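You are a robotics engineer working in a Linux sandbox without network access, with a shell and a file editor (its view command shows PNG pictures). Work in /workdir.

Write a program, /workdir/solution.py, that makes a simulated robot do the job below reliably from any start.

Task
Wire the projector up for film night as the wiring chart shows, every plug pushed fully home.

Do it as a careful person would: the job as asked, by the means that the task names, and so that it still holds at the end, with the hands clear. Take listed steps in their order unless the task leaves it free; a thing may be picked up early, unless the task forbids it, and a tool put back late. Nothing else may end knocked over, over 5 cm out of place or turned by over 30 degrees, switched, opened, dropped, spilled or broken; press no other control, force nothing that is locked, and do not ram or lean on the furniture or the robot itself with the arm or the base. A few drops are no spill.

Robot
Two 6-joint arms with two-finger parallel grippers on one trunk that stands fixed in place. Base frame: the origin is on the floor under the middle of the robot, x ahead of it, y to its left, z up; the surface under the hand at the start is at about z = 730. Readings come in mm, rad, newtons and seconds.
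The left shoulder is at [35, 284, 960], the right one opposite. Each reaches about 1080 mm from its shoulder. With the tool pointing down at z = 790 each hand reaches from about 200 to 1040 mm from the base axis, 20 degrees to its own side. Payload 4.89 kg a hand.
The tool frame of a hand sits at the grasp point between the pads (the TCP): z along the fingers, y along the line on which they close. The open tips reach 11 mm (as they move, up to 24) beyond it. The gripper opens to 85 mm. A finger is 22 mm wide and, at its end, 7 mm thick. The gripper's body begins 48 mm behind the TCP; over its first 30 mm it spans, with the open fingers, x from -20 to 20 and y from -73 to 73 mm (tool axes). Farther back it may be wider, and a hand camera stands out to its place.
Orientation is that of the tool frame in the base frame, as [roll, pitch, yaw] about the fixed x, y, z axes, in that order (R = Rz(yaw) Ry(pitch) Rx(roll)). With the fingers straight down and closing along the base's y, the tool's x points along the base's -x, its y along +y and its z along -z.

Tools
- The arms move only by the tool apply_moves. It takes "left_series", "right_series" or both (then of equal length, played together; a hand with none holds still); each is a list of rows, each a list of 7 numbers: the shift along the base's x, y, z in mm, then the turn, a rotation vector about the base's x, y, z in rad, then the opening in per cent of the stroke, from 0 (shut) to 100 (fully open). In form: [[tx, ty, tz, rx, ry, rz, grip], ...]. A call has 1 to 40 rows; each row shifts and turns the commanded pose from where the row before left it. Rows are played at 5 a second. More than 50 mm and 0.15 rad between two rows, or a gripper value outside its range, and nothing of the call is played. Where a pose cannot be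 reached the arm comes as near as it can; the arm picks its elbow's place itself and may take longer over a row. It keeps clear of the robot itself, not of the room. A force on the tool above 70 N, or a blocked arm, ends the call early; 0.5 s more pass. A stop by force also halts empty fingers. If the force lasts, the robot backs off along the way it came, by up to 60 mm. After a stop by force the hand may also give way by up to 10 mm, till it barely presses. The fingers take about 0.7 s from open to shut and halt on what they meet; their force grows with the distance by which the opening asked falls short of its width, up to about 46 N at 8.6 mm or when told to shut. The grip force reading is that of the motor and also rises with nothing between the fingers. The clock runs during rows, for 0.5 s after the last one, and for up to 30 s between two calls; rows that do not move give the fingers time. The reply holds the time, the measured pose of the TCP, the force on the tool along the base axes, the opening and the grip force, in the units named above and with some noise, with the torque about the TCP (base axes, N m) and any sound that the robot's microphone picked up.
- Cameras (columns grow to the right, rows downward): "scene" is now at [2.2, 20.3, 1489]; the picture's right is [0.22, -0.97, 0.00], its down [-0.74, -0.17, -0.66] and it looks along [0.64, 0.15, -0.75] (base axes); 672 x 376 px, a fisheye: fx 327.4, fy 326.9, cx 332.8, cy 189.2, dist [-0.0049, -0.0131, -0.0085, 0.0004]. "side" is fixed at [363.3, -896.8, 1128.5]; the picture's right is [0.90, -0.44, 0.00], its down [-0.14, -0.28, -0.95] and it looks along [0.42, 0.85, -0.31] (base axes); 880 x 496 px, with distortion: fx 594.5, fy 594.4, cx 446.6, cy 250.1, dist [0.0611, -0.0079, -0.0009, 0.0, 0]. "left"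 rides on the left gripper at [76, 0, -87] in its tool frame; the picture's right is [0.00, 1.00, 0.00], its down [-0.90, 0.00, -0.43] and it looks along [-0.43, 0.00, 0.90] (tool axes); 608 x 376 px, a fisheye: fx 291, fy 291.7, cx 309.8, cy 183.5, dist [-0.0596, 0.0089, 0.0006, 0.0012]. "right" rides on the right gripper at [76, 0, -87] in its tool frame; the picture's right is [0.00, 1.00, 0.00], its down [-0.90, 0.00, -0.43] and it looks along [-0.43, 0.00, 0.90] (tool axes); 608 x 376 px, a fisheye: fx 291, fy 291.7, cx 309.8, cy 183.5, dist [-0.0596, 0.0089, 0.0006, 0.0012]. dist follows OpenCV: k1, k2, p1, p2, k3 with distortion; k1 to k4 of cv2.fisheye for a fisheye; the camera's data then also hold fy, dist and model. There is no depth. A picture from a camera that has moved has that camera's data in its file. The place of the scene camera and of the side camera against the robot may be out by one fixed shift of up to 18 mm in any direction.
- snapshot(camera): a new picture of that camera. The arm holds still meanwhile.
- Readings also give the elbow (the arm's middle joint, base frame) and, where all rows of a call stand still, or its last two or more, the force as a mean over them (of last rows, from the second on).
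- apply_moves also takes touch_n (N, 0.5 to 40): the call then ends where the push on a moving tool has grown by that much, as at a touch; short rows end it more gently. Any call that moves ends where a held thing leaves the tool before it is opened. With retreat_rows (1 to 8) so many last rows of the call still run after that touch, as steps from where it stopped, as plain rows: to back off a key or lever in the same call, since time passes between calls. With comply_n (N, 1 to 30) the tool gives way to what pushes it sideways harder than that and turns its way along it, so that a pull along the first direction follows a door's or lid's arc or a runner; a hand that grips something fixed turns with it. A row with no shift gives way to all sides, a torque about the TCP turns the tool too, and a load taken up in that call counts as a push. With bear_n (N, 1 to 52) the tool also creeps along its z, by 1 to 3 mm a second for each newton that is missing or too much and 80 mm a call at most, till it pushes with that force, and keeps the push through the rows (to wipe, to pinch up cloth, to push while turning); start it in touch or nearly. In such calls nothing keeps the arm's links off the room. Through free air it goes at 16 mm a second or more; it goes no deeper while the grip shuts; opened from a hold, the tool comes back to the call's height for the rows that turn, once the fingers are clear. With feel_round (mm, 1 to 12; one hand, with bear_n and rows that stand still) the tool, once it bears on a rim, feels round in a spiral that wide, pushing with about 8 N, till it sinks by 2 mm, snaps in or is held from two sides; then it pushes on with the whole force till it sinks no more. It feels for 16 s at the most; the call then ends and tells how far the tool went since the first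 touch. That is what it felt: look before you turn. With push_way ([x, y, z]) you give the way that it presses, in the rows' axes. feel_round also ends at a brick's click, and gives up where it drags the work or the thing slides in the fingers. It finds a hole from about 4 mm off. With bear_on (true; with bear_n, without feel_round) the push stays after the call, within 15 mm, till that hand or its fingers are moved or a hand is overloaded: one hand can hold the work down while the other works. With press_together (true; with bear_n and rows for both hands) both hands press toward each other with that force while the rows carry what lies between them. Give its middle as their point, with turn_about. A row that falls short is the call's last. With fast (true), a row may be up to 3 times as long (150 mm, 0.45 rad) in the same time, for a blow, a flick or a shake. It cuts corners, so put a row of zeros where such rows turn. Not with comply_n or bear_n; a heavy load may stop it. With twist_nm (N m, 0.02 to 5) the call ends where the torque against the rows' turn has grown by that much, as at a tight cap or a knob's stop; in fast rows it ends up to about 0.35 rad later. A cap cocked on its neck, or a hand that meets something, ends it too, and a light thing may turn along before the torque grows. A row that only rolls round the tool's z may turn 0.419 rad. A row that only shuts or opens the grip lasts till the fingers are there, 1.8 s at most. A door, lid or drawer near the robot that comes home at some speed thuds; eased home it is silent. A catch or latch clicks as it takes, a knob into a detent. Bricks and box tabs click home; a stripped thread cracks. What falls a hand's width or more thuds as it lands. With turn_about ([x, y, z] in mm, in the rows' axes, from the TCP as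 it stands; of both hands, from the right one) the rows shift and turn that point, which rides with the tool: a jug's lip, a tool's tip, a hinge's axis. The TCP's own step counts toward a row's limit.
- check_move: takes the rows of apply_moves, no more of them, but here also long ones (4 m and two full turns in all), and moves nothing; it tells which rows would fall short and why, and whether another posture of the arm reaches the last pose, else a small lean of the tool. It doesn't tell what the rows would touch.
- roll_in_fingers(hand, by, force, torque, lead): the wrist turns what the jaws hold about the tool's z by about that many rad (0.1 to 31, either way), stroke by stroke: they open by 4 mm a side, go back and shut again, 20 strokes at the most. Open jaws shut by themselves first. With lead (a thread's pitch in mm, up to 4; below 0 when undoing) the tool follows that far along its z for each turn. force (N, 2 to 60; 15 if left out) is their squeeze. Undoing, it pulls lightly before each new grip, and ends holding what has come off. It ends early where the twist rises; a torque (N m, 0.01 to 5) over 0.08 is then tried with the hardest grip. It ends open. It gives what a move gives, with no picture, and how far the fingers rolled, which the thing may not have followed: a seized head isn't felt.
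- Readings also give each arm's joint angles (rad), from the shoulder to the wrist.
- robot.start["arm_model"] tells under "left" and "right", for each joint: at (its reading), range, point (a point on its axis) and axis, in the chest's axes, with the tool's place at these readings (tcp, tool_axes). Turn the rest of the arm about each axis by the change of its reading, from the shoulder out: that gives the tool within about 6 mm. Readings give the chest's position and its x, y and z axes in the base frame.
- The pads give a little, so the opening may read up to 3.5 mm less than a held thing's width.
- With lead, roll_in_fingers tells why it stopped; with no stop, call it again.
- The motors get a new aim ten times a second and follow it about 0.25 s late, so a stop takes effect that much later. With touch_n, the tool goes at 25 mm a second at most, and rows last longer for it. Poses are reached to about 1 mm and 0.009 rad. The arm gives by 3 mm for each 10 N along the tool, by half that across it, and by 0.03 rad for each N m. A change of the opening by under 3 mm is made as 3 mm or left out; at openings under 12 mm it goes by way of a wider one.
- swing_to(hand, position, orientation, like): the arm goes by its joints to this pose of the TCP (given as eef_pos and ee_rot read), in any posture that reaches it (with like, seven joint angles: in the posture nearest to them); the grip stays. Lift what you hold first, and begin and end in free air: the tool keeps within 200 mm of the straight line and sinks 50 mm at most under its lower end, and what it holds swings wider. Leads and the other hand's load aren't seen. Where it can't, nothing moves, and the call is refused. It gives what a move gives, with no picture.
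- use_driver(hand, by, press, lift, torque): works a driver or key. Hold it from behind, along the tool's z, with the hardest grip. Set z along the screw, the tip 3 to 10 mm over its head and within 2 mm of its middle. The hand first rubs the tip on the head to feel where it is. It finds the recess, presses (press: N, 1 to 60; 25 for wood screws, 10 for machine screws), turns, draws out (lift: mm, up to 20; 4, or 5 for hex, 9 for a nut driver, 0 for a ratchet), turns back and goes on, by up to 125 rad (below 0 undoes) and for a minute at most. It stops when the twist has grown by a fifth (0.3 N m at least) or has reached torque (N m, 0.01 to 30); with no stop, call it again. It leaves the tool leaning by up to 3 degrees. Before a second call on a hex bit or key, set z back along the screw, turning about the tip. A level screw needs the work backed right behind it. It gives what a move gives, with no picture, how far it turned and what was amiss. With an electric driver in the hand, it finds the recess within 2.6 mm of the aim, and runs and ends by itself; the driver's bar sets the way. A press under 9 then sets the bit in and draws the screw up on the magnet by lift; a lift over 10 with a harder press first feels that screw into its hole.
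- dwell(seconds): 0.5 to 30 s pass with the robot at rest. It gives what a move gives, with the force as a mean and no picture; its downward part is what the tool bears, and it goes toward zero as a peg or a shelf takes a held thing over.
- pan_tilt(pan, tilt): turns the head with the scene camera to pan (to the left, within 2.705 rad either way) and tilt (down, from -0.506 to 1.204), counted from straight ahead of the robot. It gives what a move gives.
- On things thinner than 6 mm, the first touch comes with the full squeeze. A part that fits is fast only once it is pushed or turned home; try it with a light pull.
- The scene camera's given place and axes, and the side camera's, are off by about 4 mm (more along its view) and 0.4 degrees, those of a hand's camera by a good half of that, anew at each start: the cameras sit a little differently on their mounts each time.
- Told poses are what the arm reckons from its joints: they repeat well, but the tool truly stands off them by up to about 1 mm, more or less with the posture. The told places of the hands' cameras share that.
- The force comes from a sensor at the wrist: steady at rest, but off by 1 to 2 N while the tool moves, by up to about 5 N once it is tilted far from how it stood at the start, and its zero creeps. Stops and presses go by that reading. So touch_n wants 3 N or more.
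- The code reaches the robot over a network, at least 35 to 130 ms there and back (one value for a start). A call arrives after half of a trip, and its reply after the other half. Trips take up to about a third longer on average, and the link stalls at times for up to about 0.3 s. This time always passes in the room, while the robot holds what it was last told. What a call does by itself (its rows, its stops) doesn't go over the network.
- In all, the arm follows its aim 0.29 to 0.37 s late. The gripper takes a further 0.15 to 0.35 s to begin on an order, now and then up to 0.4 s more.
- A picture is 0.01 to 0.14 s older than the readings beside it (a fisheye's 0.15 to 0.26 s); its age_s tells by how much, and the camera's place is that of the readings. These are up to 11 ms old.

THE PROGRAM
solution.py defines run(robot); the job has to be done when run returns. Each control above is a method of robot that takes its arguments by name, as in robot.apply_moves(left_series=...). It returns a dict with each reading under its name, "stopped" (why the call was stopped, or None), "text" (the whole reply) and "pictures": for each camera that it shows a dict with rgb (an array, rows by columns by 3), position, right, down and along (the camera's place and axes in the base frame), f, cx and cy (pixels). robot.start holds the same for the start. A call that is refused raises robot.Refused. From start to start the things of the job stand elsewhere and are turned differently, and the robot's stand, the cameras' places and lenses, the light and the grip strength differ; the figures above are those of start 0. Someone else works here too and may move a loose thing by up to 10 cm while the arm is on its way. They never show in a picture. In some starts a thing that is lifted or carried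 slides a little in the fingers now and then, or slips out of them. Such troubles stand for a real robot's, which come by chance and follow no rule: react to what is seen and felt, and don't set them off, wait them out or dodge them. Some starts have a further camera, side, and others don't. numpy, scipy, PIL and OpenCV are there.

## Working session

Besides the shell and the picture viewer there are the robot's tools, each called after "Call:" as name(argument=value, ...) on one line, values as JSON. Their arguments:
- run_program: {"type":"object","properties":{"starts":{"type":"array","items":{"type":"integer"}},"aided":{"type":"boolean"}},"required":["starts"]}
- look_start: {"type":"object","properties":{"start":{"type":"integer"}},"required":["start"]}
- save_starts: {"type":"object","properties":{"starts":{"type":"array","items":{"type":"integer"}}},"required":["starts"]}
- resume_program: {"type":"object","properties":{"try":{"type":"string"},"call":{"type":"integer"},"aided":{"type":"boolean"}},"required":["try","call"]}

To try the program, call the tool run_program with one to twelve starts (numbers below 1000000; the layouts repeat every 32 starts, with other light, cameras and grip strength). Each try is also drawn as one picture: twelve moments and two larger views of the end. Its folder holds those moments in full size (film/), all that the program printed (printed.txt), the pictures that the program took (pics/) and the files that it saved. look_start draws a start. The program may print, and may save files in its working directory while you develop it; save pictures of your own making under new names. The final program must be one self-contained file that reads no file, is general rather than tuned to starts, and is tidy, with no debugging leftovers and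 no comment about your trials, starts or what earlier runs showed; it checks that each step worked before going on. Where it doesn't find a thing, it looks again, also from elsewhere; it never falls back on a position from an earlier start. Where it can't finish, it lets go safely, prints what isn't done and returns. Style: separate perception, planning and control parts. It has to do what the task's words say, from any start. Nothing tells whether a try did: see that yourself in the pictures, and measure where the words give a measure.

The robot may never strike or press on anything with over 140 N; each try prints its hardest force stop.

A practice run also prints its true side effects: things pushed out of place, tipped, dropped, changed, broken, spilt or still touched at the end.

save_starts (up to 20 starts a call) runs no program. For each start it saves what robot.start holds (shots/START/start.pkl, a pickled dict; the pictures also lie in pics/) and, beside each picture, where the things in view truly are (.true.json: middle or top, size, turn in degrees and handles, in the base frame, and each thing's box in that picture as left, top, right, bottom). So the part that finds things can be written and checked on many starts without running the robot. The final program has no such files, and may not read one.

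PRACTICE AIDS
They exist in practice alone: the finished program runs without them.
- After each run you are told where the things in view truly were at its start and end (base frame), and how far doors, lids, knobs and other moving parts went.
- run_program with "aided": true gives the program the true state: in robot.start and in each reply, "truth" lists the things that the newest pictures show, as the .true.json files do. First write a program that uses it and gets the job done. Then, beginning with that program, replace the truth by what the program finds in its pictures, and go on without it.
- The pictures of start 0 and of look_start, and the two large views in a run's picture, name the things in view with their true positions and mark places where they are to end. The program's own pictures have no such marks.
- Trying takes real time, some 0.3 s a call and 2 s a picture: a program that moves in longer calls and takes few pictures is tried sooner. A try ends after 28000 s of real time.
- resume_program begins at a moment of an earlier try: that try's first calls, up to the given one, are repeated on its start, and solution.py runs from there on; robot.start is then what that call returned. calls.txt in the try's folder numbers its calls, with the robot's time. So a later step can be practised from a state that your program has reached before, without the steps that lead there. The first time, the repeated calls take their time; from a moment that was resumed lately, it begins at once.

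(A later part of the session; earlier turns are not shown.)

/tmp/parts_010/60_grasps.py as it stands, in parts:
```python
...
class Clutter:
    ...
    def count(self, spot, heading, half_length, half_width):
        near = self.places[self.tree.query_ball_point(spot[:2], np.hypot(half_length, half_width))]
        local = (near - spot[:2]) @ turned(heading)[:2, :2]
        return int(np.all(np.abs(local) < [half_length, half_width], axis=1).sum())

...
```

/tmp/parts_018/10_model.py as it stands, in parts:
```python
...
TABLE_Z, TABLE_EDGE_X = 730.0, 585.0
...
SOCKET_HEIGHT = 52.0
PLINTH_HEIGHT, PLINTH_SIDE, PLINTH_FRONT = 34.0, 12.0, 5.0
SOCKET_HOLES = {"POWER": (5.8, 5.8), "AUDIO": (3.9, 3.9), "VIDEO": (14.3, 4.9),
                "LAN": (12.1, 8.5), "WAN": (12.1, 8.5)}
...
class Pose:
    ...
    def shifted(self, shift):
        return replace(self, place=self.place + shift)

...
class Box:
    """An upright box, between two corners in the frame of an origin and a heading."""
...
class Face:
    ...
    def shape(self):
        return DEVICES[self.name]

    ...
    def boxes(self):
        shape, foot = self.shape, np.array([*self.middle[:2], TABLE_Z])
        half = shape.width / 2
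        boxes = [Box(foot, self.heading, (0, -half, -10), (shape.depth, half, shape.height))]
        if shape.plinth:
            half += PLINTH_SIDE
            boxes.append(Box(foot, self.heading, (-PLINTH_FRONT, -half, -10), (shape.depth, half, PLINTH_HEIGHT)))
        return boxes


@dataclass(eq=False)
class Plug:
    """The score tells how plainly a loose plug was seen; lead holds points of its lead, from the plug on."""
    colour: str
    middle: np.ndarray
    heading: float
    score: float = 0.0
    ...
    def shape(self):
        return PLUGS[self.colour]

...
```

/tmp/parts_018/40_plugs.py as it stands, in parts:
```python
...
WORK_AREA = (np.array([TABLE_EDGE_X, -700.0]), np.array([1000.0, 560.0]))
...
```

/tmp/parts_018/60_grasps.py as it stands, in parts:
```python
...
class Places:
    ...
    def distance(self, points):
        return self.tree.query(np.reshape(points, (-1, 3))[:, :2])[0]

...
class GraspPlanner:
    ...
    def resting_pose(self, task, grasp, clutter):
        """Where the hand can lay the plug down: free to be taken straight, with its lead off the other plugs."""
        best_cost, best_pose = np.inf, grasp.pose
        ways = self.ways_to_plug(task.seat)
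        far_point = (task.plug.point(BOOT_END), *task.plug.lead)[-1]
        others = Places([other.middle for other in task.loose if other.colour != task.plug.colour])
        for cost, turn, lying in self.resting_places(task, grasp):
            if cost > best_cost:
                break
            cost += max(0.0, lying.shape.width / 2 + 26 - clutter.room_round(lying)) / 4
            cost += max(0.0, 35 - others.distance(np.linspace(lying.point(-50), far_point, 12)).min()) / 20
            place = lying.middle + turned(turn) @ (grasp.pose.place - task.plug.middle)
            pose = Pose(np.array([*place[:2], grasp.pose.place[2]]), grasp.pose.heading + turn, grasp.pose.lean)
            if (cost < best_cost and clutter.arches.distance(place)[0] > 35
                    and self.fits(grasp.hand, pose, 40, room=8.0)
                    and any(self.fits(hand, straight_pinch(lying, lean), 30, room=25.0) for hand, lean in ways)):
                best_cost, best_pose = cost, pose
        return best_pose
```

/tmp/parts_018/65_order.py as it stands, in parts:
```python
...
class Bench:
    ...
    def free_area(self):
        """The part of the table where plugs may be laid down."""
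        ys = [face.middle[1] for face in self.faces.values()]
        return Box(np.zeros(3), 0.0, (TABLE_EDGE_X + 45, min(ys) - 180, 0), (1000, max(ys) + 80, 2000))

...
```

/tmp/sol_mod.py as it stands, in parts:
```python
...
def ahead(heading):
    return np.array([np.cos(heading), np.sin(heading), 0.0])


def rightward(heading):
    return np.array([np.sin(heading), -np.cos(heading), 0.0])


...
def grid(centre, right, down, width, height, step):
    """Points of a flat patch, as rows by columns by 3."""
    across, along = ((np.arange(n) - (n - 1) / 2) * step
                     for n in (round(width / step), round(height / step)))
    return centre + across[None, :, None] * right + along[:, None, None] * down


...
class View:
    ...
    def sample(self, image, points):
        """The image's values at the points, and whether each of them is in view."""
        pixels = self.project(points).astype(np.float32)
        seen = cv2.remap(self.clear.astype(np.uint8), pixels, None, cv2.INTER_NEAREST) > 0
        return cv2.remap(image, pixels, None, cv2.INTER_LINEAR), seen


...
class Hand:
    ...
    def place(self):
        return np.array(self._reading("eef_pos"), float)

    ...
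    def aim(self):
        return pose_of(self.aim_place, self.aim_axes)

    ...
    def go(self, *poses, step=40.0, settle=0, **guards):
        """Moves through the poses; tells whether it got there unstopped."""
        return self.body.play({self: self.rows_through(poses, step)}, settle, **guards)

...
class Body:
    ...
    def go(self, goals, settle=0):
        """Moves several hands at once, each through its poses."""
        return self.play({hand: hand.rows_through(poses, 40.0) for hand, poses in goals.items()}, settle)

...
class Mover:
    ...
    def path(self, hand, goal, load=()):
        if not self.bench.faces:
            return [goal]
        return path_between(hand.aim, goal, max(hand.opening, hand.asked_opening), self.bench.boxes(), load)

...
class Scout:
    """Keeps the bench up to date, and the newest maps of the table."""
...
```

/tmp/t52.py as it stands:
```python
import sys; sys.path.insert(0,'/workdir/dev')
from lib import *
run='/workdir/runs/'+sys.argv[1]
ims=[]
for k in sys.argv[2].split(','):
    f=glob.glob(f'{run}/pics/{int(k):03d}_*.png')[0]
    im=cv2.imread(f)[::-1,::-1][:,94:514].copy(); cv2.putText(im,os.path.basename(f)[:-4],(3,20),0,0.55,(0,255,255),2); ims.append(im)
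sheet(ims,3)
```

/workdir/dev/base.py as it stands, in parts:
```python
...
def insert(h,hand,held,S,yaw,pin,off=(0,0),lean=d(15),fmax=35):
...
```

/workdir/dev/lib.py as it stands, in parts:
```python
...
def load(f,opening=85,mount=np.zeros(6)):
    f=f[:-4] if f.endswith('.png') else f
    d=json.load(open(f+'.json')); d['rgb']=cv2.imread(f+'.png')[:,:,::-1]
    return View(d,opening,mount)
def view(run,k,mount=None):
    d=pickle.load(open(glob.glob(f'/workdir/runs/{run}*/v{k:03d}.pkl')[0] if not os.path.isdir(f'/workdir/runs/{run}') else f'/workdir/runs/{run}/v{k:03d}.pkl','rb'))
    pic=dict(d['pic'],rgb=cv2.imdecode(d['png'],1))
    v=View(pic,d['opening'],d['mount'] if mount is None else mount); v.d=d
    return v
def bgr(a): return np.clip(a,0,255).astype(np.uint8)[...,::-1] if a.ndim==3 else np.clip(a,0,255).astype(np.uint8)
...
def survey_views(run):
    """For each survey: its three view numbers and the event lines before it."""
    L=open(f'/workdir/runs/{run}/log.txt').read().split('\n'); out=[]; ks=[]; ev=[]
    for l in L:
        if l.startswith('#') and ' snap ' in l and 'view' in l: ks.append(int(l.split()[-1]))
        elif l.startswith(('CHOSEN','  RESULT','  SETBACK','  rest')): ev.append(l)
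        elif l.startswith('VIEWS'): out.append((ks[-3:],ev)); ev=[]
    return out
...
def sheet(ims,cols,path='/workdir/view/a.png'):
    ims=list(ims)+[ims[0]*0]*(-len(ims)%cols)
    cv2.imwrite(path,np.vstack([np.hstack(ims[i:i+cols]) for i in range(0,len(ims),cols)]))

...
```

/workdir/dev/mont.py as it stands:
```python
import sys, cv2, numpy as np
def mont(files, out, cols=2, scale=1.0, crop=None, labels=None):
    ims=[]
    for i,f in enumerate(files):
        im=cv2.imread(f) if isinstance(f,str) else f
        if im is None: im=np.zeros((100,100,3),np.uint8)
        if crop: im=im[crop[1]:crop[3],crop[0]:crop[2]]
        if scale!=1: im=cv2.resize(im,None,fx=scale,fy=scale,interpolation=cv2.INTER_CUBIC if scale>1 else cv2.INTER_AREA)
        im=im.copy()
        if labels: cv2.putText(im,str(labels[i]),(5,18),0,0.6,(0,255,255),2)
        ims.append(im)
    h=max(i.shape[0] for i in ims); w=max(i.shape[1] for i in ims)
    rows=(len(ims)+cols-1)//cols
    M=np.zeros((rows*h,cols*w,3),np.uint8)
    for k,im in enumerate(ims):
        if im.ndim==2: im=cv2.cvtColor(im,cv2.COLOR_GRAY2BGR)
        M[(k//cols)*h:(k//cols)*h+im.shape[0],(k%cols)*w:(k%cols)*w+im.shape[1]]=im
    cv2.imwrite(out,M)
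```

```bash
cd /workdir && cat dev/harness.py dev/lib.py; ls dev; ls /tmp/t4*.py /tmp/t5*.py; cat dev/ev2.sh dev/ev.sh
```

```text
# ---- development harness
import pickle as _pk, time as _time
_LOG=open('log.txt','w')
def log(*a): print(*a,file=_LOG,flush=True)
np.set_printoptions(suppress=True,precision=2,linewidth=200)
_VIEWS=[]
class _Spy:
    def __init__(s,r): s._r=r; s.start=r.start; s.Refused=r.Refused; s.n=0; s.truth=r.start.get('truth')
    def __getattr__(s,name):
        def call(**kw):
            s.n+=1
            r=getattr(s._r,name)(**kw)
            s.truth=r.get('truth',s.truth)
            if name=='apply_moves':
                for h in HANDS:
                    if h+'_series' in kw:
                        extra=[l[:110] for l in r['text'].split('\n') if not l.startswith(('left','right','clock','chest','head'))]
                        p=pose_of(np.array(r[h+'_eef_pos']),Rotation.from_euler('xyz',r[h+'_ee_rot']).as_matrix())
                        log(f"#{s.n} t{r['clock']} {h[0]} n{len(kw[h+'_series'])}",r[h+'_eef_pos'],'h%.1f l%.1f'%(np.degrees(p.heading),np.degrees(p.lean)),'F',r[h+'_contact_force'],'w',r[h+'_grip_width'],{k:v for k,v in kw.items() if 'series' not in k and k not in('push_way','turn_about')} or '',extra or '')
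            elif name=='snapshot': log(f'#{s.n} snap',kw['camera'],'view',len(_VIEWS))
            return r
        return call
_look=Hand.look
def _look2(self):
    pic=self.body.robot.snapshot(camera=self.name)["pictures"][self.name]
    k=len(_VIEWS); _VIEWS.append(1)
    d={a:b for a,b in pic.items() if a!='rgb'}
    _pk.dump(dict(pic=d,png=cv2.imencode('.png',pic['rgb'])[1],opening=self.opening,mount=self.mount,hand=self.name,place=self.place,axes=self.axes,truth=self.body.robot.truth),open(f'v{k:03d}.pkl','wb'))
    return View(pic,self.opening,self.mount)
Hand.look=_look2
_run=run
def run(robot):
    _run(_Spy(robot))
def true_plug(job,plug):
    out=[]
    for t in job.body.robot.truth or []:
        if t['name']==plug.colour+' plug':
            h=np.radians(t['yaw']+90); m=np.array(t['centre'])-ahead(h)*(max(t['size'])/2-25)
            if np.linalg.norm(m-plug.middle)<60: out.append(('TRUE',m,round(np.degrees(wrapped(h))),t['tilt']))
    return out
import glob, json, cv2, numpy as np, sys, os, pickle
src=''.join(open(f).read() for f in sorted(glob.glob('/workdir/parts/*.py')))
open('/tmp/sol_mod.py','w').write(src)
sys.path.insert(0,'/tmp'); sys.path.insert(0,'/workdir/dev')
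from sol_mod import *
from mont import mont
np.set_printoptions(suppress=True,precision=2,linewidth=170)
def load(f,opening=85,mount=np.zeros(6)):
    f=f[:-4] if f.endswith('.png') else f
    d=json.load(open(f+'.json')); d['rgb']=cv2.imread(f+'.png')[:,:,::-1]
    return View(d,opening,mount)
def view(run,k,mount=None):
    d=pickle.load(open(glob.glob(f'/workdir/runs/{run}*/v{k:03d}.pkl')[0] if not os.path.isdir(f'/workdir/runs/{run}') else f'/workdir/runs/{run}/v{k:03d}.pkl','rb'))
    pic=dict(d['pic'],rgb=cv2.imdecode(d['png'],1))
    v=View(pic,d['opening'],d['mount'] if mount is None else mount); v.d=d
    return v
def bgr(a): return np.clip(a,0,255).astype(np.uint8)[...,::-1] if a.ndim==3 else np.clip(a,0,255).astype(np.uint8)
import re
def faces_of(run):
    F={}
    for l in open(f'/workdir/runs/{run}/log.txt'):
        m=re.search(r"name='([A-Z ]+)', middle=array\(\[([^\]]*)\]\), heading=np.float64\(([^)]*)\)",l)
        if m: F[m[1]]=Face(m[1],np.array([float(x) for x in m[2].split(',')]),float(m[3]))
    return F
def true_plugs(truth):
    out=[]
    for t in truth or []:
        if t['name'].endswith(' plug'):
            h=np.radians(t['yaw']+90); out.append(Plug(t['name'].split()[0],np.array(t['centre'])-ahead(h)*(max(t['size'])/2-25),wrapped(h)))
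    return out
def draw_map(M,plugs=(),scale=1.5,shares=False):
    im=bgr(M.view.sample(M.view.rgb,M.points)[0]).copy()
    if shares:
        S=M.shares; im=bgr(255*np.dstack([S['red']+S['black'],S['green']+S['black'],S['blue']+S['black']])).copy()
    im[~M.seen]=(im[~M.seen]*0.5+np.array([60,0,60])).astype(np.uint8)
    im=cv2.resize(im,None,fx=scale,fy=scale,interpolation=cv2.INTER_LINEAR)
    px=lambda p: tuple(int(round((a+.5)*scale-.5)) for a in ((p[:2]-M.low)/M.step)[::-1])
    for p in plugs:
        cv2.arrowedLine(im,px(p.middle),px(p.point(25)),(0,255,255),1,cv2.LINE_AA,tipLength=.3)
        for q in p.lead: cv2.circle(im,px(q),1,(255,255,0),-1)
    im=im[::-1,::-1].copy()
    for p in plugs:
        x,y=px(p.middle); cv2.putText(im,f'{p.score:.2f}',(im.shape[1]-x-12,im.shape[0]-y-14),0,0.4,(255,0,255),1)
    return im

def survey_views(run):
    """For each survey: its three view numbers and the event lines before it."""
    L=open(f'/workdir/runs/{run}/log.txt').read().split('\n'); out=[]; ks=[]; ev=[]
    for l in L:
        if l.startswith('#') and ' snap ' in l and 'view' in l: ks.append(int(l.split()[-1]))
        elif l.startswith(('CHOSEN','  RESULT','  SETBACK','  rest')): ev.append(l)
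        elif l.startswith('VIEWS'): out.append((ks[-3:],ev)); ev=[]
    return out
def panorama(run,ks,step=2.0,text=''):
    V=[view(run,k) for k in ks]; mid=np.mean([v.place[1] for v in V])
    pts=grid(np.array([765,mid-25,733.]),np.array([0,-1.,0]),np.array([-1.,0,0]),1160,380,step)
    best=np.full(pts.shape[:2],1e9); im=np.zeros(pts.shape,np.float32)
    for v in V:
        rgb,seen=v.sample(v.rgb,pts); rgb*=150/np.median(rgb[seen]); d=abs(pts[...,1]-v.place[1])+1e3*~seen
        im[d<best]=rgb[d<best]; best=np.minimum(best,d)
    im=bgr(im).copy(); cv2.putText(im,text,(3,im.shape[0]-4),0,0.4,(0,255,255),1); return im
def sheet(ims,cols,path='/workdir/view/a.png'):
    ims=list(ims)+[ims[0]*0]*(-len(ims)%cols)
    cv2.imwrite(path,np.vstack([np.hstack(ims[i:i+cols]) for i in range(0,len(ims),cols)]))

WIRING=[Socket("POWER SUPPLY","POWER","red"),Socket("PROJECTOR","POWER","red"),Socket("LOUDSPEAKER","AUDIO","green"),Socket("PROJECTOR","AUDIO","green"),
        Socket("MEDIA PLAYER","VIDEO","black"),Socket("PROJECTOR","VIDEO 2","black"),Socket("MODEM","LAN","blue"),Socket("MEDIA PLAYER","LAN","blue")]
def bench_at(run,index):
    """Bench and survey maps at the index-th survey."""
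    b=Bench(); b.sockets=WIRING; n=-1; ks=[]; dev=None
    for l in open(f'/workdir/runs/{run}/log.txt'):
        if l.startswith('FOUND'):
            for m in re.finditer(r"name='([A-Z ]+)', middle=array\(\[([^\]]*)\]\), heading=(?:np.float64\()?([-0-9.e]*)",l):
                b.faces[m[1]]=Face(m[1],np.array([float(x) for x in m[2].split(',')]),float(m[3]),taken=b.faces[m[1]].taken if m[1] in b.faces else frozenset())
        elif l.startswith('  RESULT'): b.mark(next(s for s in WIRING if str(s) in l),True)
        elif l.startswith('#') and ' snap ' in l: ks.append(int(l.split()[-1]))
        elif l.startswith('VIEWS'):
            n+=1
            if n==index: break
    V=[view(run,k) for k in ks[-3:]]
    for name in ('PROJECTOR','LOUDSPEAKER'):
        for _ in range(2): b.faces[name]=fit_face(V,b.faces[name])[0] or b.faces[name]
    maps=[TableMap(v,list(b.faces.values()),b.seated_plugs(),np.array([780.,v.place[1]]),310,1.25) for v in V]
    return b,maps,ks[-1]
def draw_plan(maps,task,clutter,grasp,rest=None,half=150,scale=1.5,text=''):
    c=task.plug.middle; M=min(maps,key=lambda m:abs(m.view.place[1]-c[1]))
    pts=grid(np.array([c[0],c[1],MAP_Z]),np.array([0,-1.,0]),np.array([-1.,0,0]),2*half,1.4*half,1/scale)
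    im=bgr(M.view.sample(M.view.rgb,pts)[0]).copy()
    px=lambda p:(int(round((c[1]-p[1]+half)*scale)),int(round((c[0]-p[0]+0.7*half)*scale)))
    for P,col in((clutter.anything,(255,255,255)),(clutter.plugs,(0,255,255)),(clutter.arches,(255,0,255))):
        for p in P.places[::2]:
            x,y=px(p)
            if 0<=x<im.shape[1] and 0<=y<im.shape[0]: im[y,x]=col
    for q in task.plug.lead[::2]: cv2.circle(im,px(q),1,(255,255,0),-1)
    for pose,col in((grasp and grasp.pose,(0,0,255)),(rest,(0,160,0))):
        if pose:
            for s in(-1,1):
                q=[pose.place+pose.axes@[x,s*(grasp.opening/2+y),24] for x,y in((-11,0),(11,0),(11,7),(-11,7))]
                cv2.polylines(im,[np.array([px(p) for p in q])],True,col,1)
    cv2.putText(im,text,(3,12),0,0.42,(0,0,0),1); return im
base.py
build.sh
cam.py
ev.sh
ev2.sh
harness.py
ins.py
lib.py
mont.py
pano.py
show.sh
trace.py
truth.py
vw.py
/tmp/t4.py
/tmp/t40.py
/tmp/t41.py
/tmp/t42.py
/tmp/t5.py
/tmp/t50.py
/tmp/t51.py
/tmp/t52.py
#!/bin/bash
# only the steps with something unusual
grep -E 'CHOSEN|SETBACK|RESULT|FORCED|BEHIND|PULLED|SNAG|HOOKED|rock|FOUND|heard: (pop|thud)|above 70' /workdir/runs/$1/log.txt | sed -E 's/np.float(64|32)//g; s/FOUND.*/FOUND/; s/ lead into//; s/^#.*heard: (pop|thud).*/\1/; s/^#.*above 70.*/FORCE/; s/\[[^]]*\]//g; s/PULLED.*/PULLED/; s/RESULT.* ([0-9.]+) *$/OK \1/; s/ +/ /g; s/ rock False/r/; s/ rock True/R/; s/BEHIND /B/; s/SETBACK the/!/' | cut -c1-44 | tr '\n' ';' | sed 's/CHOSEN/\n/g; s/r;r;r;r;r;/r5/g' | grep -E "${2:-!|SET|r;|r5|R;|B[0-9]|HOOK|HIDD|TAKE|FOUND;.|pop|thud|FORCE}" | cut -c1-190
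#!/bin/bash
# compact event list of a run
grep -E 'CHOSEN|SETBACK|RESULT|  rest|gripped|SNAG|HOOKED|FOUND|pop|thud|above 70|too high|blocked' /workdir/runs/$1/log.txt | sed -E 's/np.float(64|32)//g; s/array//g; s/0\.2617993877991494/15/g; s/0\.4363323129985824/25/g; s/[(),]//g; s/ lead into//; s/(gripped [0-9.]+).*/\1/; s/RESULT.*/OK/; s/FOUND.*/FOUND/; s/straight (left|right)//; s/([0-9])\.[0-9]+ /\1 /g; s/\.[0-9]*( *)\]/]/g; s/ +/ /g' | tr -d "'" | cut -c1-${2:-130} | tr '\n' ' ' | sed -E 's/CHOSEN/\n/g; s/ +/ /g'; echo
```

```bash
cd /workdir && python /tmp/t52.py 018_start2302 331,333,352,354,372,374,385,387,405
```

```text
(no output)
```

View /workdir/view/a.png

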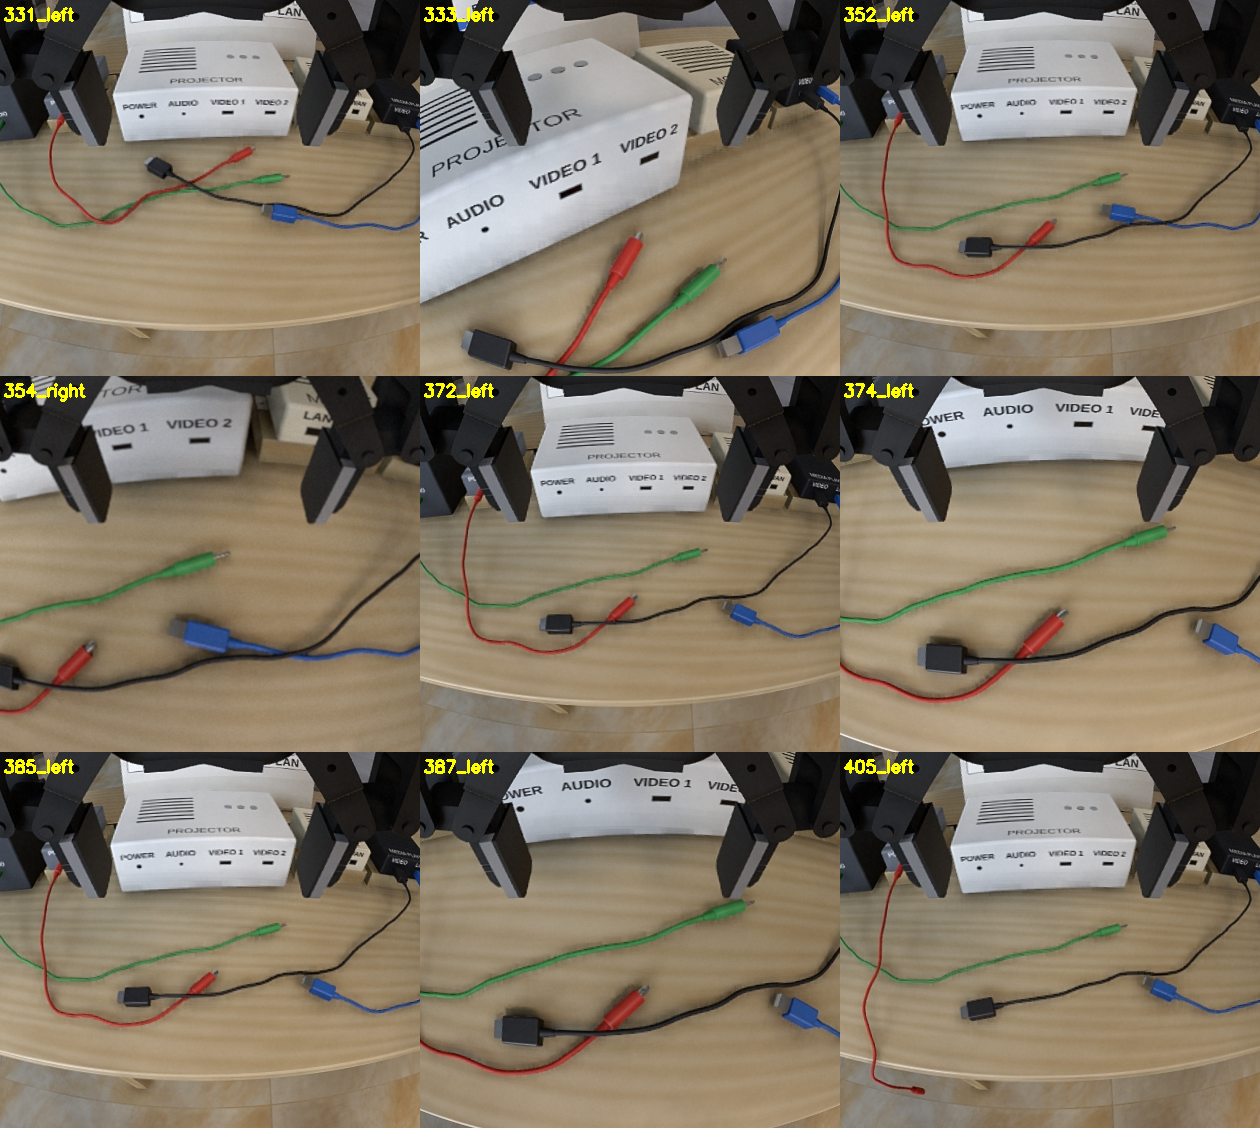

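```bash
cd /workdir && cat > /tmp/t53.py <<'E'
import sys; sys.path.insert(0,'/workdir/dev')
from lib import *
ims=[]
for run in sorted(glob.glob('/workdir/runs/018_*')):
    js=sorted(glob.glob(run+'/pics/*.json'),key=lambda f:int(os.path.basename(f).split('_')[0]))
    js=[j for j in js if j.endswith(('left.json','right.json'))]
    v=load(js[-1][:-5])
    P=grid(np.array([650.,v.place[1],730.]),rightward(0.),-ahead(0.),400,240,1.0)
    im=bgr(v.sample(v.rgb,P)[0]).copy()
    for x in (550,585,600,650,700):
        r=int(770-x); cv2.line(im,(0,r),(25,r),(0,0,255),1); cv2.putText(im,str(x),(28,r+4),0,0.4,(0,0,255),1)
    cv2.putText(im,run[-4:],(330,20),0,0.55,(0,255,255),2); ims.append(im)
sheet(ims,3)
E
python /tmp/t53.py; ls shots | head -50 | tr '\n' ' '; cat $(ls shots/30/pics/*scene*.true.json | head -1) | python -c "
import json,sys
for t in json.load(sys.stdin): print(t)" | cut -c1-250
```

```text
0 1 10 11 12 13 14 15 16 17 18 19 2 20 21 22 23 24 25 26 27 28 29 3 30 31 4 5 6 7 8 9 time_s
things
```

View /workdir/view/a.png

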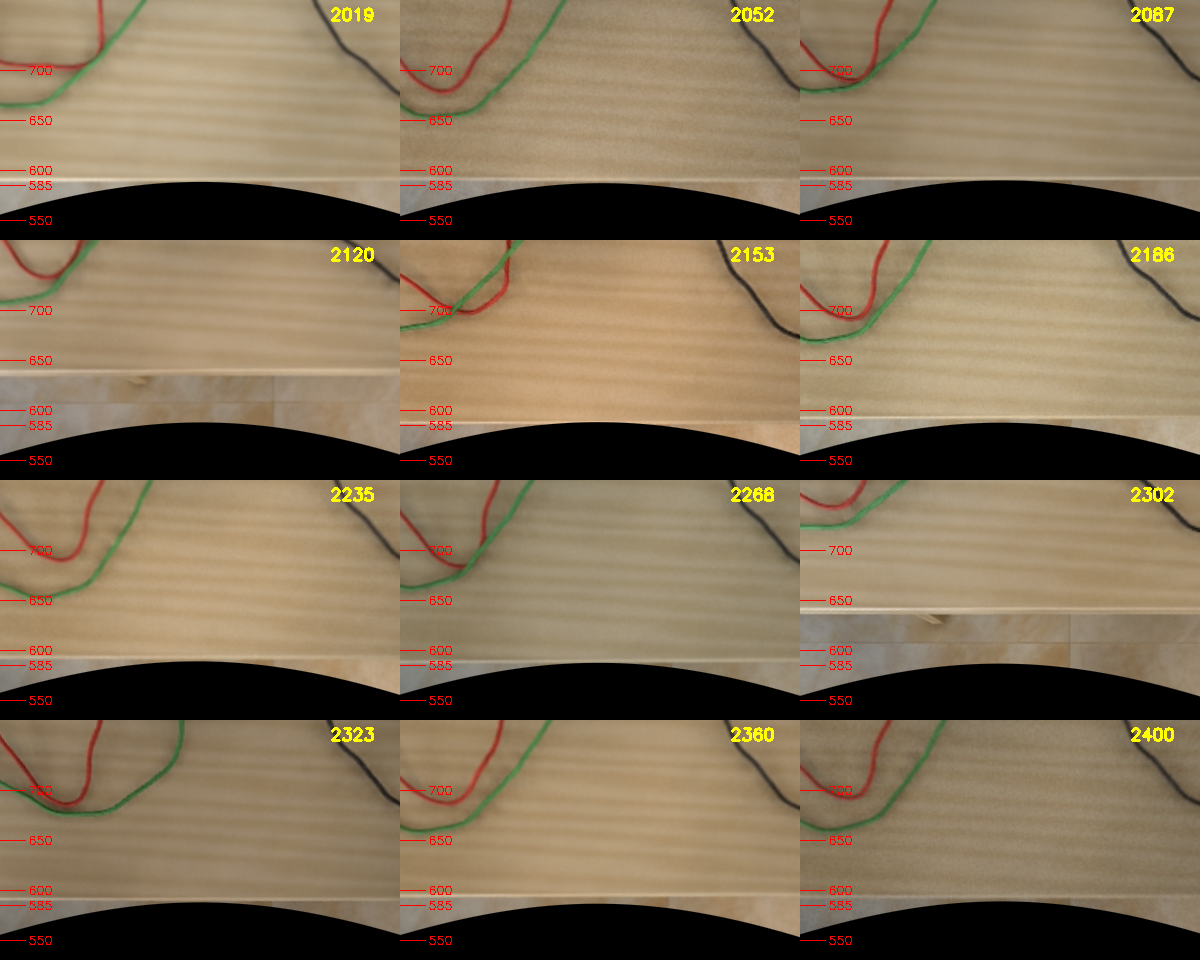

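```bash
cd /workdir && python - <<'E'
import json,glob,numpy as np
for s in range(32):
    T={}
    for f in glob.glob(f'shots/{s}/pics/*.true.json'):
        for t in json.load(open(f))['things']:
            T.setdefault(t['name'],t)
    if s==0:
        for t in T.values(): print({k:v for k,v in t.items() if k!='box'})
    print(s,[(n[:5],round(t.get('centre',t.get('top',[0]))[0]),round(t.get('centre',t.get('top',[0,0]))[1])) for n,t in sorted(T.items()) if 'plug' not in n and 'lead' not in n])
E
```

```text
{'name': 'red lead', 'centre': [774.0, 122.0, 733.0], 'corners': [[759.0, 304.0, 736.0], [759.0, 304.0, 736.0], [785.0, -59.0, 736.0], [785.0, -59.0, 736.0]], 'top_z': 736.0}
{'name': 'red plug', 'centre': [758.0, 326.0, 736.0], 'size': [12.0, 12.0, 50.0], 'yaw': 4.0, 'tilt': 90, 'foot_top_z': [730.0, 742.0]}
{'name': 'green lead', 'centre': [763.0, -32.0, 733.0], 'corners': [[725.0, 212.0, 735.0], [725.0, 212.0, 735.0], [797.0, -277.0, 735.0], [797.0, -277.0, 735.0]], 'top_z': 736.0}
{'name': 'green plug', 'centre': [721.0, 237.0, 735.0], 'size': [11.0, 11.0, 54.0], 'yaw': 8.0, 'tilt': 90, 'foot_top_z': [730.0, 741.0]}
{'name': 'black lead', 'centre': [825.0, -268.0, 733.0], 'corners': [[825.0, -46.0, 736.0], [825.0, -46.0, 736.0], [822.0, -490.0, 736.0], [822.0, -490.0, 736.0]], 'top_z': 736.0}
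{'name': 'black plug', 'centre': [825.0, -23.0, 736.0], 'size': [21.0, 12.0, 49.0], 'yaw': 0.0, 'tilt': 90, 'foot_top_z': [730.0, 742.0]}
{'name': 'blue lead', 'centre': [644.0, -184.0, 733.0], 'corners': [[645.0, -2.0, 737.0], [645.0, -2.0, 737.0], [639.0, -366.0, 737.0], [639.0, -366.0, 737.0]], 'top_z': 737.0}
{'name': 'blue plug', 'centre': [645.0, 23.0, 737.0], 'size': [16.0, 14.0, 53.0], 'yaw': -1.0, 'tilt': 90, 'foot_top_z': [730.0, 744.0]}
{'name': 'loudspeaker', 'centre': [916.0, 280.0, 806.0], 'size': [110.0, 159.0, 153.0], 'yaw': -86.0, 'tilt': 0, 'foot_top_z': [730.0, 883.0]}
0 [('louds', 916, 280)]
1 []
2 []
3 []
4 []
5 [('louds', 927, 294)]
6 []
7 []
8 []
9 []
10 []
11 [('louds', 918, 359)]
12 []
13 [('louds', 940, 366)]
14 [('louds', 911, 342), ('proje', 935, -16)]
15 [('louds', 919, 272)]
16 []
17 []
18 [('louds', 909, 256)]
19 [('louds', 935, 355)]
20 [('louds', 929, 341), ('proje', 938, 1)]
21 [('louds', 934, 193)]
22 []
23 []
24 [('louds', 919, 279)]
25 [('louds', 953, 352)]
26 [('louds', 929, 242)]
27 [('louds', 919, 288)]
28 []
29 [('louds', 910, 304)]
30 []
31 []
```

```bash
cd /workdir && cat parts/30_sockets.py | sed -n 1,175p; grep -n "TABLE_EDGE_X\|WORK_AREA" parts/*.py
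```

```text
# =============================================================================
# Perception: devices and their sockets
# =============================================================================

FINE = 0.125


@dataclass(frozen=True)
class Mark:
    """A part of a socket's drawing: its middle from the socket's, and its size."""
    right: float
    up: float
    width: float
    height: float


def label_width(label):
    return lettering(label).shape[1] * LABEL_EM / 100


def whole_mark(label):
    return Mark(0.0, 8.0, 2 * round(label_width(label) / 2) + 4.0, 32.0)


def hole_mark(label):
    width, height = SOCKET_HOLES[label.split()[0]]
    return Mark(0.0, 0.0, 2 * round(width / 2) + 8.0, 2 * round(height / 2) + 8.0)


def marks_of(face, label, fine):
    """What there is to see of a socket, as a whole or in parts; a plug hides the hole."""
    half, taken = round(label_width(label) / 2) + 2.0, label in face.taken
    if not fine:
        return [Mark(0.0, LABEL_RISE, 2 * half, 16.0) if taken else whole_mark(label)]
    halves = [Mark(side * half / 2, LABEL_RISE, half, 12.0) for side in (-1, 1)]
    return halves if taken else [hole_mark(label)] + halves


@lru_cache(maxsize=None)
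def socket_drawing(label, light_print, mark, step):
    """How the mark looks from straight ahead: brighter than the case above 0, darker below."""
    points = grid(np.array([mark.right, mark.up]), np.array([1, 0]), np.array([0, -1]),
                  mark.width, mark.height, FINE)
    right, up = points[..., 0], points[..., 1]
    ink = lettering(label)
    scale = 100 / LABEL_EM
    text = ndimage.map_coordinates(ink, [(LABEL_RISE - up) * scale + (ink.shape[0] - 1) / 2,
                                         right * scale + (ink.shape[1] - 1) / 2], order=1)
    width, height = SOCKET_HOLES[label.split()[0]]
    if width == height:
        outside = np.hypot(right, up) - width / 2
    else:
        outside = np.maximum(np.abs(right) - width / 2, np.abs(up) - height / 2)
    print_tone, rim_tone, hole_tone = (1.0, 0.4, -0.2) if light_print else (-1.0, -0.45, -1.1)
    drawing = np.select([outside < 0, outside < SOCKET_RIM], [hole_tone, rim_tone], text * print_tone)
    drawing = cv2.GaussianBlur(drawing.astype(np.float32), (0, 0), max(0.5, 0.7 * step) / FINE)
    return cv2.resize(drawing, (round(mark.width / step), round(mark.height / step)),
                      interpolation=cv2.INTER_AREA)


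@dataclass
class Sighting:
    """Where a view shows a point of a face."""
    view: View
    right: float
    up: float
    pixel: np.ndarray
    score: float


def sight_mark(view, face, label, mark, radius, step=0.5):
    """Looks for a mark within the radius of where the face's pose puts it."""
    right = dict(face.shape.sockets)[label] + mark.right
    points = grid(face.point(right, mark.up), rightward(face.heading), -UP,
                  mark.width + 2 * radius, mark.height + 2 * radius, step)
    patch, seen = view.sample(view.grey, points)
    margin = round(radius / step)
    if seen[margin:-margin, margin:-margin].mean() < 0.85:
        return None
    patch[~seen] = np.median(patch[seen])
    score, shift = best_match(patch, socket_drawing(label, face.shape.light_print, mark, step))
    found = face.point(right + shift[0] * step, mark.up - shift[1] * step)
    return Sighting(view, right, mark.up, view.project(found), score)


def sight_face(views, face, radius, fine):
    sightings = [sight_mark(view, face, label, mark, radius)
                 for view in views for label, _ in face.shape.sockets for mark in marks_of(face, label, fine)]
    return [s for s in sightings if s]


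def solve_face(sightings, face, with_mount=False):
    """The pose, and if asked the camera's mount, that explain the sightings best."""
    views = {s.view for s in sightings}

    def posed(x):
        return replace(face, middle=x[:3].copy(), heading=x[3])

    def misfit(x):
        trial = posed(x)
        priors = [(x[2] - TABLE_Z - SOCKET_HEIGHT) / (3.0 if with_mount else 0.8), (x[3] - face.heading) / 0.15]
        if with_mount:
            for view in views:
                view.set_mount(x[4:])
            priors += [*(x[4:7] / 2.5), *(x[7:] / 0.005)]
        errors = [(s.view.project(trial.point(s.right, s.up)) - s.pixel) / 0.3 for s in sightings]
        return np.concatenate([np.ravel(errors), priors])

    first = np.r_[face.middle, face.heading, np.zeros(6 if with_mount else 0)]
    scale = np.array([1, 1, 1, 0.01, 1, 1, 1, 0.005, 0.005, 0.005])[:len(first)]
    best = least_squares(misfit, first, loss="soft_l1", x_scale=scale).x
    misfit(best)
    return posed(best), best[4:]


def fit_face(views, face, with_mount=False):
    """Sharpens a face's pose. Gives it with its score, or None; and the camera's mount."""
    mount = None
    for radius, fine, least in ((12, False, 0.5), (4, False, 0.55), (2, True, 0.65), (2, True, 0.65)):
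        sightings = [s for s in sight_face(views, face, radius, fine) if s.score > least]
        if len(sightings) < (2 if fine else 1):
            return None, None
        face, mount = solve_face(sightings, face, with_mount)
    per_socket = {}
    for s in sight_face(views, face, 1, False):
        per_socket[s.right] = max(per_socket.get(s.right, 0.0), s.score)
    if 2 * len(per_socket) < len(face.shape.sockets) or not per_socket:
        return None, None
    return replace(face, score=float(np.mean(list(per_socket.values())))), mount


def guess_faces(view, names):
    """Sweeps upright strips at socket height through the view; gives the likeliest poses by device."""
    step, length = 1.0, 560
    distances = np.arange(110.0, 400.0, 2.0)
    band = whole_mark("POWER")
    rows, band_z = round(band.height / step), TABLE_Z + SOCKET_HEIGHT + band.up
    guesses = {name: [] for name in names}
    for heading in np.radians(np.arange(-36, 37, 9)):
        right, into = rightward(heading), ahead(heading)
        foot = np.array([*view.place[:2], band_z])
        strips = np.concatenate([grid(foot + d * into, right, -UP, length, band.height, step) for d in distances])
        image, seen = view.sample(view.grey, strips)
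        image[~seen] = np.median(image)
        for name in names:
            shape = DEVICES[name]
            for label, place in shape.sockets[:2]:
                drawing = socket_drawing(label, shape.light_print, whole_mark(label), step)
                scores = cv2.matchTemplate(image, drawing, cv2.TM_CCOEFF_NORMED)[::rows]
                k, column = np.unravel_index(np.argmax(scores), scores.shape)
                aside = (column - (scores.shape[1] - 1) / 2) * step
                middle = foot + distances[k] * into + (aside - place) * right - band.up * UP
                guesses[name].append(Face(name, middle, heading, scores[k, column]))
    return guesses


def find_faces(views, taken):
    """The fronts that the views show, of the devices that are given with their taken sockets."""
    guesses = [guess_faces(view, taken) for view in views]
    fitted = []
    for name in taken:
        likeliest = sorted((g for by_name in guesses for g in by_name[name]), key=lambda g: -g.score)[:4]
        fitted += [fit_face(views, replace(guess, taken=taken[name]))[0] for guess in likeliest]
    faces = {}
    for face in sorted(filter(None, fitted), key=lambda face: -face.score):
        if face.score > 0.72 and all(np.linalg.norm(face.middle - other.middle) > 70 for other in faces.values()):
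            faces.setdefault(face.name, face)
    return faces

parts/10_model.py:26:TABLE_Z, TABLE_EDGE_X = 730.0, 585.0
parts/40_plugs.py:6:WORK_AREA = (np.array([TABLE_EDGE_X, -700.0]), np.array([1000.0, 560.0]))
parts/40_plugs.py:29:        self.low = np.maximum(centre[:2] - radius, WORK_AREA[0])
parts/40_plugs.py:30:        high = np.minimum(centre[:2] + radius, WORK_AREA[1])
parts/65_order.py:68:        return Box(np.zeros(3), 0.0, (TABLE_EDGE_X + 45, min(ys) - 180, 0), (1000, max(ys) + 80, 2000))
```

```bash
cd /workdir && cat > /tmp/t54.py <<'E'
import sys; sys.path.insert(0,'/workdir/dev')
from lib import *
seen={}
for run in sorted(glob.glob('/workdir/runs/01[0-6]_*')):
    r=os.path.basename(run); lay=int(r.split('start')[1].split('_')[0])%32
    if not os.path.exists(run+'/log.txt'): continue
    sv=survey_views(r)
    if not sv: continue
    F={}
    for l in open(run+'/log.txt'):
        if l.startswith('FOUND'):
            for m in re.finditer(r"name='([A-Z ]+)', middle=array\(\[([^\]]*)\]\), heading=(?:np.float64\()?([-0-9.e]*)",l):
                F.setdefault(m[1],([float(x) for x in m[2].split(',')],float(m[3])))
            if len(F)==5: break
    es=[]
    for k in sv[0][0]:
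        v=view(r,k)
        xs=np.arange(560,700,1.0)
        P=np.stack(np.broadcast_arrays(xs[:,None],v.place[1]+np.r_[-260:-120:2,120:260:2][None],730.),-1)
        rgb,s=v.sample(v.rgb,P); rgb[~s]=np.nan
        pr=np.nanmedian(rgb,axis=1); d=np.linalg.norm(pr[4:]-pr[:-4],axis=1)
        es.append(int(xs[2+np.nanargmax(d)]))
    print(lay,r[:3],es,[(n[:3],round(F[n][0][0]),round(np.degrees(F[n][1]))) for n in sorted(F)])
E
python /tmp/t54.py 2>/dev/null | sort -n | awk '!s[$1]++'
```

```text
0 010 [588, 590, 594] [('LOU', 834, 4), ('MED', 879, 0), ('MOD', 875, -1), ('POW', 876, -1), ('PRO', 874, -1)]
1 011 [670, 589, 594] [('LOU', 868, 11), ('MED', 877, 0), ('MOD', 876, 0), ('POW', 884, -1), ('PRO', 866, 1)]
2 010 [590, 589, 594] [('LOU', 866, 0), ('MED', 874, -1), ('MOD', 876, 0), ('POW', 878, 0), ('PRO', 846, 4)]
3 012 [590, 589, 589] [('LOU', 854, -3), ('MED', 878, 0), ('MOD', 877, 0), ('POW', 880, -1), ('PRO', 856, 0)]
4 010 [588, 589, 593] [('LOU', 850, 10), ('MED', 884, -1), ('MOD', 883, 0), ('POW', 873, 0), ('PRO', 840, 5)]
5 010 [589, 589, 594] [('LOU', 842, -11), ('MED', 883, 0), ('MOD', 882, 0), ('POW', 881, -1), ('PRO', 864, 5)]
6 010 [589, 589, 593] [('LOU', 874, 3), ('MED', 881, 0), ('MOD', 881, 0), ('POW', 879, -1), ('PRO', 859, -2)]
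7 012 [590, 589, 593] [('LOU', 865, 14), ('MED', 876, 0), ('MOD', 883, 1), ('POW', 880, 0), ('PRO', 859, 2)]
8 012 [638, 643, 644] [('LOU', 901, -1), ('MED', 934, 0), ('MOD', 934, 0), ('POW', 931, 0), ('PRO', 916, -4)]
9 012 [590, 589, 593] [('LOU', 866, -3), ('MED', 882, 0), ('MOD', 881, 0), ('POW', 882, 0), ('PRO', 868, -2)]
10 012 [589, 589, 594] [('LOU', 865, 4), ('MED', 881, 0), ('MOD', 881, 0), ('POW', 878, -1), ('PRO', 881, 1)]
11 012 [590, 589, 593] [('LOU', 840, 15), ('MED', 875, 0), ('MOD', 874, 0), ('POW', 878, 0), ('PRO', 872, 2)]
12 012 [588, 589, 589] [('LOU', 854, 4), ('MED', 879, 0), ('MOD', 879, 0), ('POW', 881, 0), ('PRO', 857, 1)]
13 010 [588, 590, 590] [('LOU', 857, 11), ('MED', 876, 0), ('MOD', 876, 0), ('POW', 875, 0), ('PRO', 835, 4)]
14 012 [589, 589, 593] [('LOU', 835, -7), ('MED', 885, 0), ('MOD', 884, 0), ('POW', 884, 0), ('PRO', 854, -1)]
15 012 [588, 590, 589] [('LOU', 839, 18), ('MED', 878, -1), ('MOD', 876, 0), ('POW', 876, 0), ('PRO', 860, 6)]
16 012 [588, 590, 591] [('LOU', 849, 8), ('MED', 881, 0), ('MOD', 880, 0), ('POW', 880, 0), ('PRO', 879, 0)]
17 013 [590, 590, 592] [('LOU', 864, 9), ('MED', 873, 0), ('MOD', 874, 0), ('POW', 877, 0), ('PRO', 877, 0)]
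18 013 [588, 590, 594] [('LOU', 831, 8), ('MED', 884, 0), ('MOD', 883, 0), ('POW', 888, 1), ('PRO', 847, 0)]
19 013 [589, 590, 594] [('LOU', 864, 26), ('MED', 880, 0), ('MOD', 882, 0), ('POW', 881, 0), ('PRO', 881, 0)]
20 013 [590, 589, 589] [('LOU', 847, -8), ('MED', 880, 0), ('MOD', 876, 0), ('POW', 877, 0), ('PRO', 850, 7)]
21 010 [590, 589, 589] [('LOU', 856, 14), ('MED', 877, 0), ('MOD', 877, 0), ('POW', 878, 0), ('PRO', 878, 0)]
22 013 [590, 589, 593] [('LOU', 876, -2), ('MED', 877, 0), ('MOD', 879, 0), ('POW', 881, -1), ('PRO', 853, 1)]
23 013 [636, 639, 644] [('LOU', 898, 2), ('MED', 932, 0), ('MOD', 926, -1), ('POW', 926, -1), ('PRO', 909, -3)]
24 013 [590, 590, 594] [('LOU', 838, 2), ('MED', 885, 0), ('MOD', 885, 0), ('POW', 880, 0), ('PRO', 860, 5)]
25 013 [637, 643, 643] [('LOU', 872, -1), ('MED', 926, 0), ('MOD', 932, 0), ('POW', 929, 1), ('PRO', 910, -1)]
26 013 [590, 589, 594] [('LOU', 857, -9), ('MED', 879, 0), ('MOD', 879, 0), ('POW', 880, 1), ('PRO', 864, -1)]
27 013 [590, 589, 594] [('LOU', 842, 12), ('MED', 883, 0), ('MOD', 883, 0), ('POW', 880, 0), ('PRO', 862, -4)]
28 013 [588, 590, 594] [('LOU', 843, -1), ('MED', 881, 0), ('MOD', 879, 0), ('POW', 879, 0), ('PRO', 878, 0)]
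29 014 [591, 589, 593] [('LOU', 829, 5), ('MED', 880, 0), ('MOD', 880, 0), ('POW', 879, -1), ('PRO', 871, 0)]
30 013 [637, 637, 644] [('LOU', 920, 0), ('MED', 926, 0), ('MOD', 930, 0), ('POW', 928, 0), ('PRO', 904, 3)]
31 010 [667, 590, 594] [('LOU', 845, 2), ('MED', 880, 0), ('MOD', 881, 0), ('POW', 879, 0), ('PRO', 868, 1)]
```

```bash
cd /workdir && python - <<'E'
import re
def sub(f,a,b):
    s=open(f).read(); assert s.count(a)==1,(f,a,s.count(a)); open(f,'w').write(s.replace(a,b))
sub('parts/10_model.py','TABLE_Z, TABLE_EDGE_X = 730.0, 585.0','TABLE_Z = 730.0')
sub('parts/10_model.py','''PLINTH_HEIGHT, PLINTH_SIDE, PLINTH_FRONT = 34.0, 12.0, 5.0
''','''# The devices on plinths are fixed to the table, with their fronts FROM_TABLE_EDGE behind its edge.
PLINTH_HEIGHT, PLINTH_SIDE, PLINTH_FRONT, FROM_TABLE_EDGE = 34.0, 12.0, 5.0, 290.0
''')
sub('parts/10_model.py','''        return boxes


@dataclass(eq=False)''','''        return boxes


def table_edge(faces):
    """The x of the table's front edge."""
    return np.median([face.middle[0] for face in faces if face.shape.plinth]) - FROM_TABLE_EDGE


@dataclass(eq=False)''')
sub('parts/40_plugs.py','WORK_AREA = (np.array([TABLE_EDGE_X, -700.0]), np.array([1000.0, 560.0]))\nMAP_Z = TABLE_Z + 6.0','MAP_Z, MAP_FARTHEST_X, MAP_RIGHT_Y, MAP_LEFT_Y = TABLE_Z + 6.0, 1000.0, -700.0, 560.0')
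sub('parts/40_plugs.py','np.maximum(centre[:2] - radius, WORK_AREA[0])','np.maximum(centre[:2] - radius, (table_edge(faces), MAP_RIGHT_Y))')
sub('parts/40_plugs.py','np.minimum(centre[:2] + radius, WORK_AREA[1])','np.minimum(centre[:2] + radius, (MAP_FARTHEST_X, MAP_LEFT_Y))')
sub('parts/65_order.py','''        ys = [face.middle[1] for face in self.faces.values()]
        return Box(np.zeros(3), 0.0, (TABLE_EDGE_X + 45, min(ys) - 180, 0), (1000, max(ys) + 80, 2000))''','''        edge, ys = table_edge(self.faces.values()), [face.middle[1] for face in self.faces.values()]
        return Box(np.zeros(3), 0.0, (edge + 45, min(ys) - 180, 0), (MAP_FARTHEST_X, max(ys) + 80, 2000))''')
sub('parts/60_grasps.py','''            if (cost < best_cost and clutter.arches.distance(place)[0] > 35
''','''            if (cost < best_cost and clutter.arches.distance(place)[0] > 35 and task.free_area.distance(place) < 20
''')
E
cat > /tmp/extra_resume.py <<'E'

def _bearings(self):
    T={"POWER SUPPLY":{"POWER"},"LOUDSPEAKER":{"AUDIO"},"MEDIA PLAYER":{"VIDEO","LAN"},"PROJECTOR":set(),"MODEM":set()}
    if not self.bench.faces:
        self.body.go({h:[h.aim.shifted(np.array([0,0,max(0,960-h.place[2])]))] for h in self.body.hands})
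        self.body.clicks+=['snap']*4
    _ff=find_faces
    globals()['find_faces']=lambda views,taken: _ff(views,{n:frozenset(T[n]) for n in taken})
    try: _gb(self)
    finally: globals()['find_faces']=_ff
_gb=Scout.get_bearings
Scout.get_bearings=_bearings
E
dev/build.sh /tmp/extra_resume.py
```

```text
2038 solution.py
```

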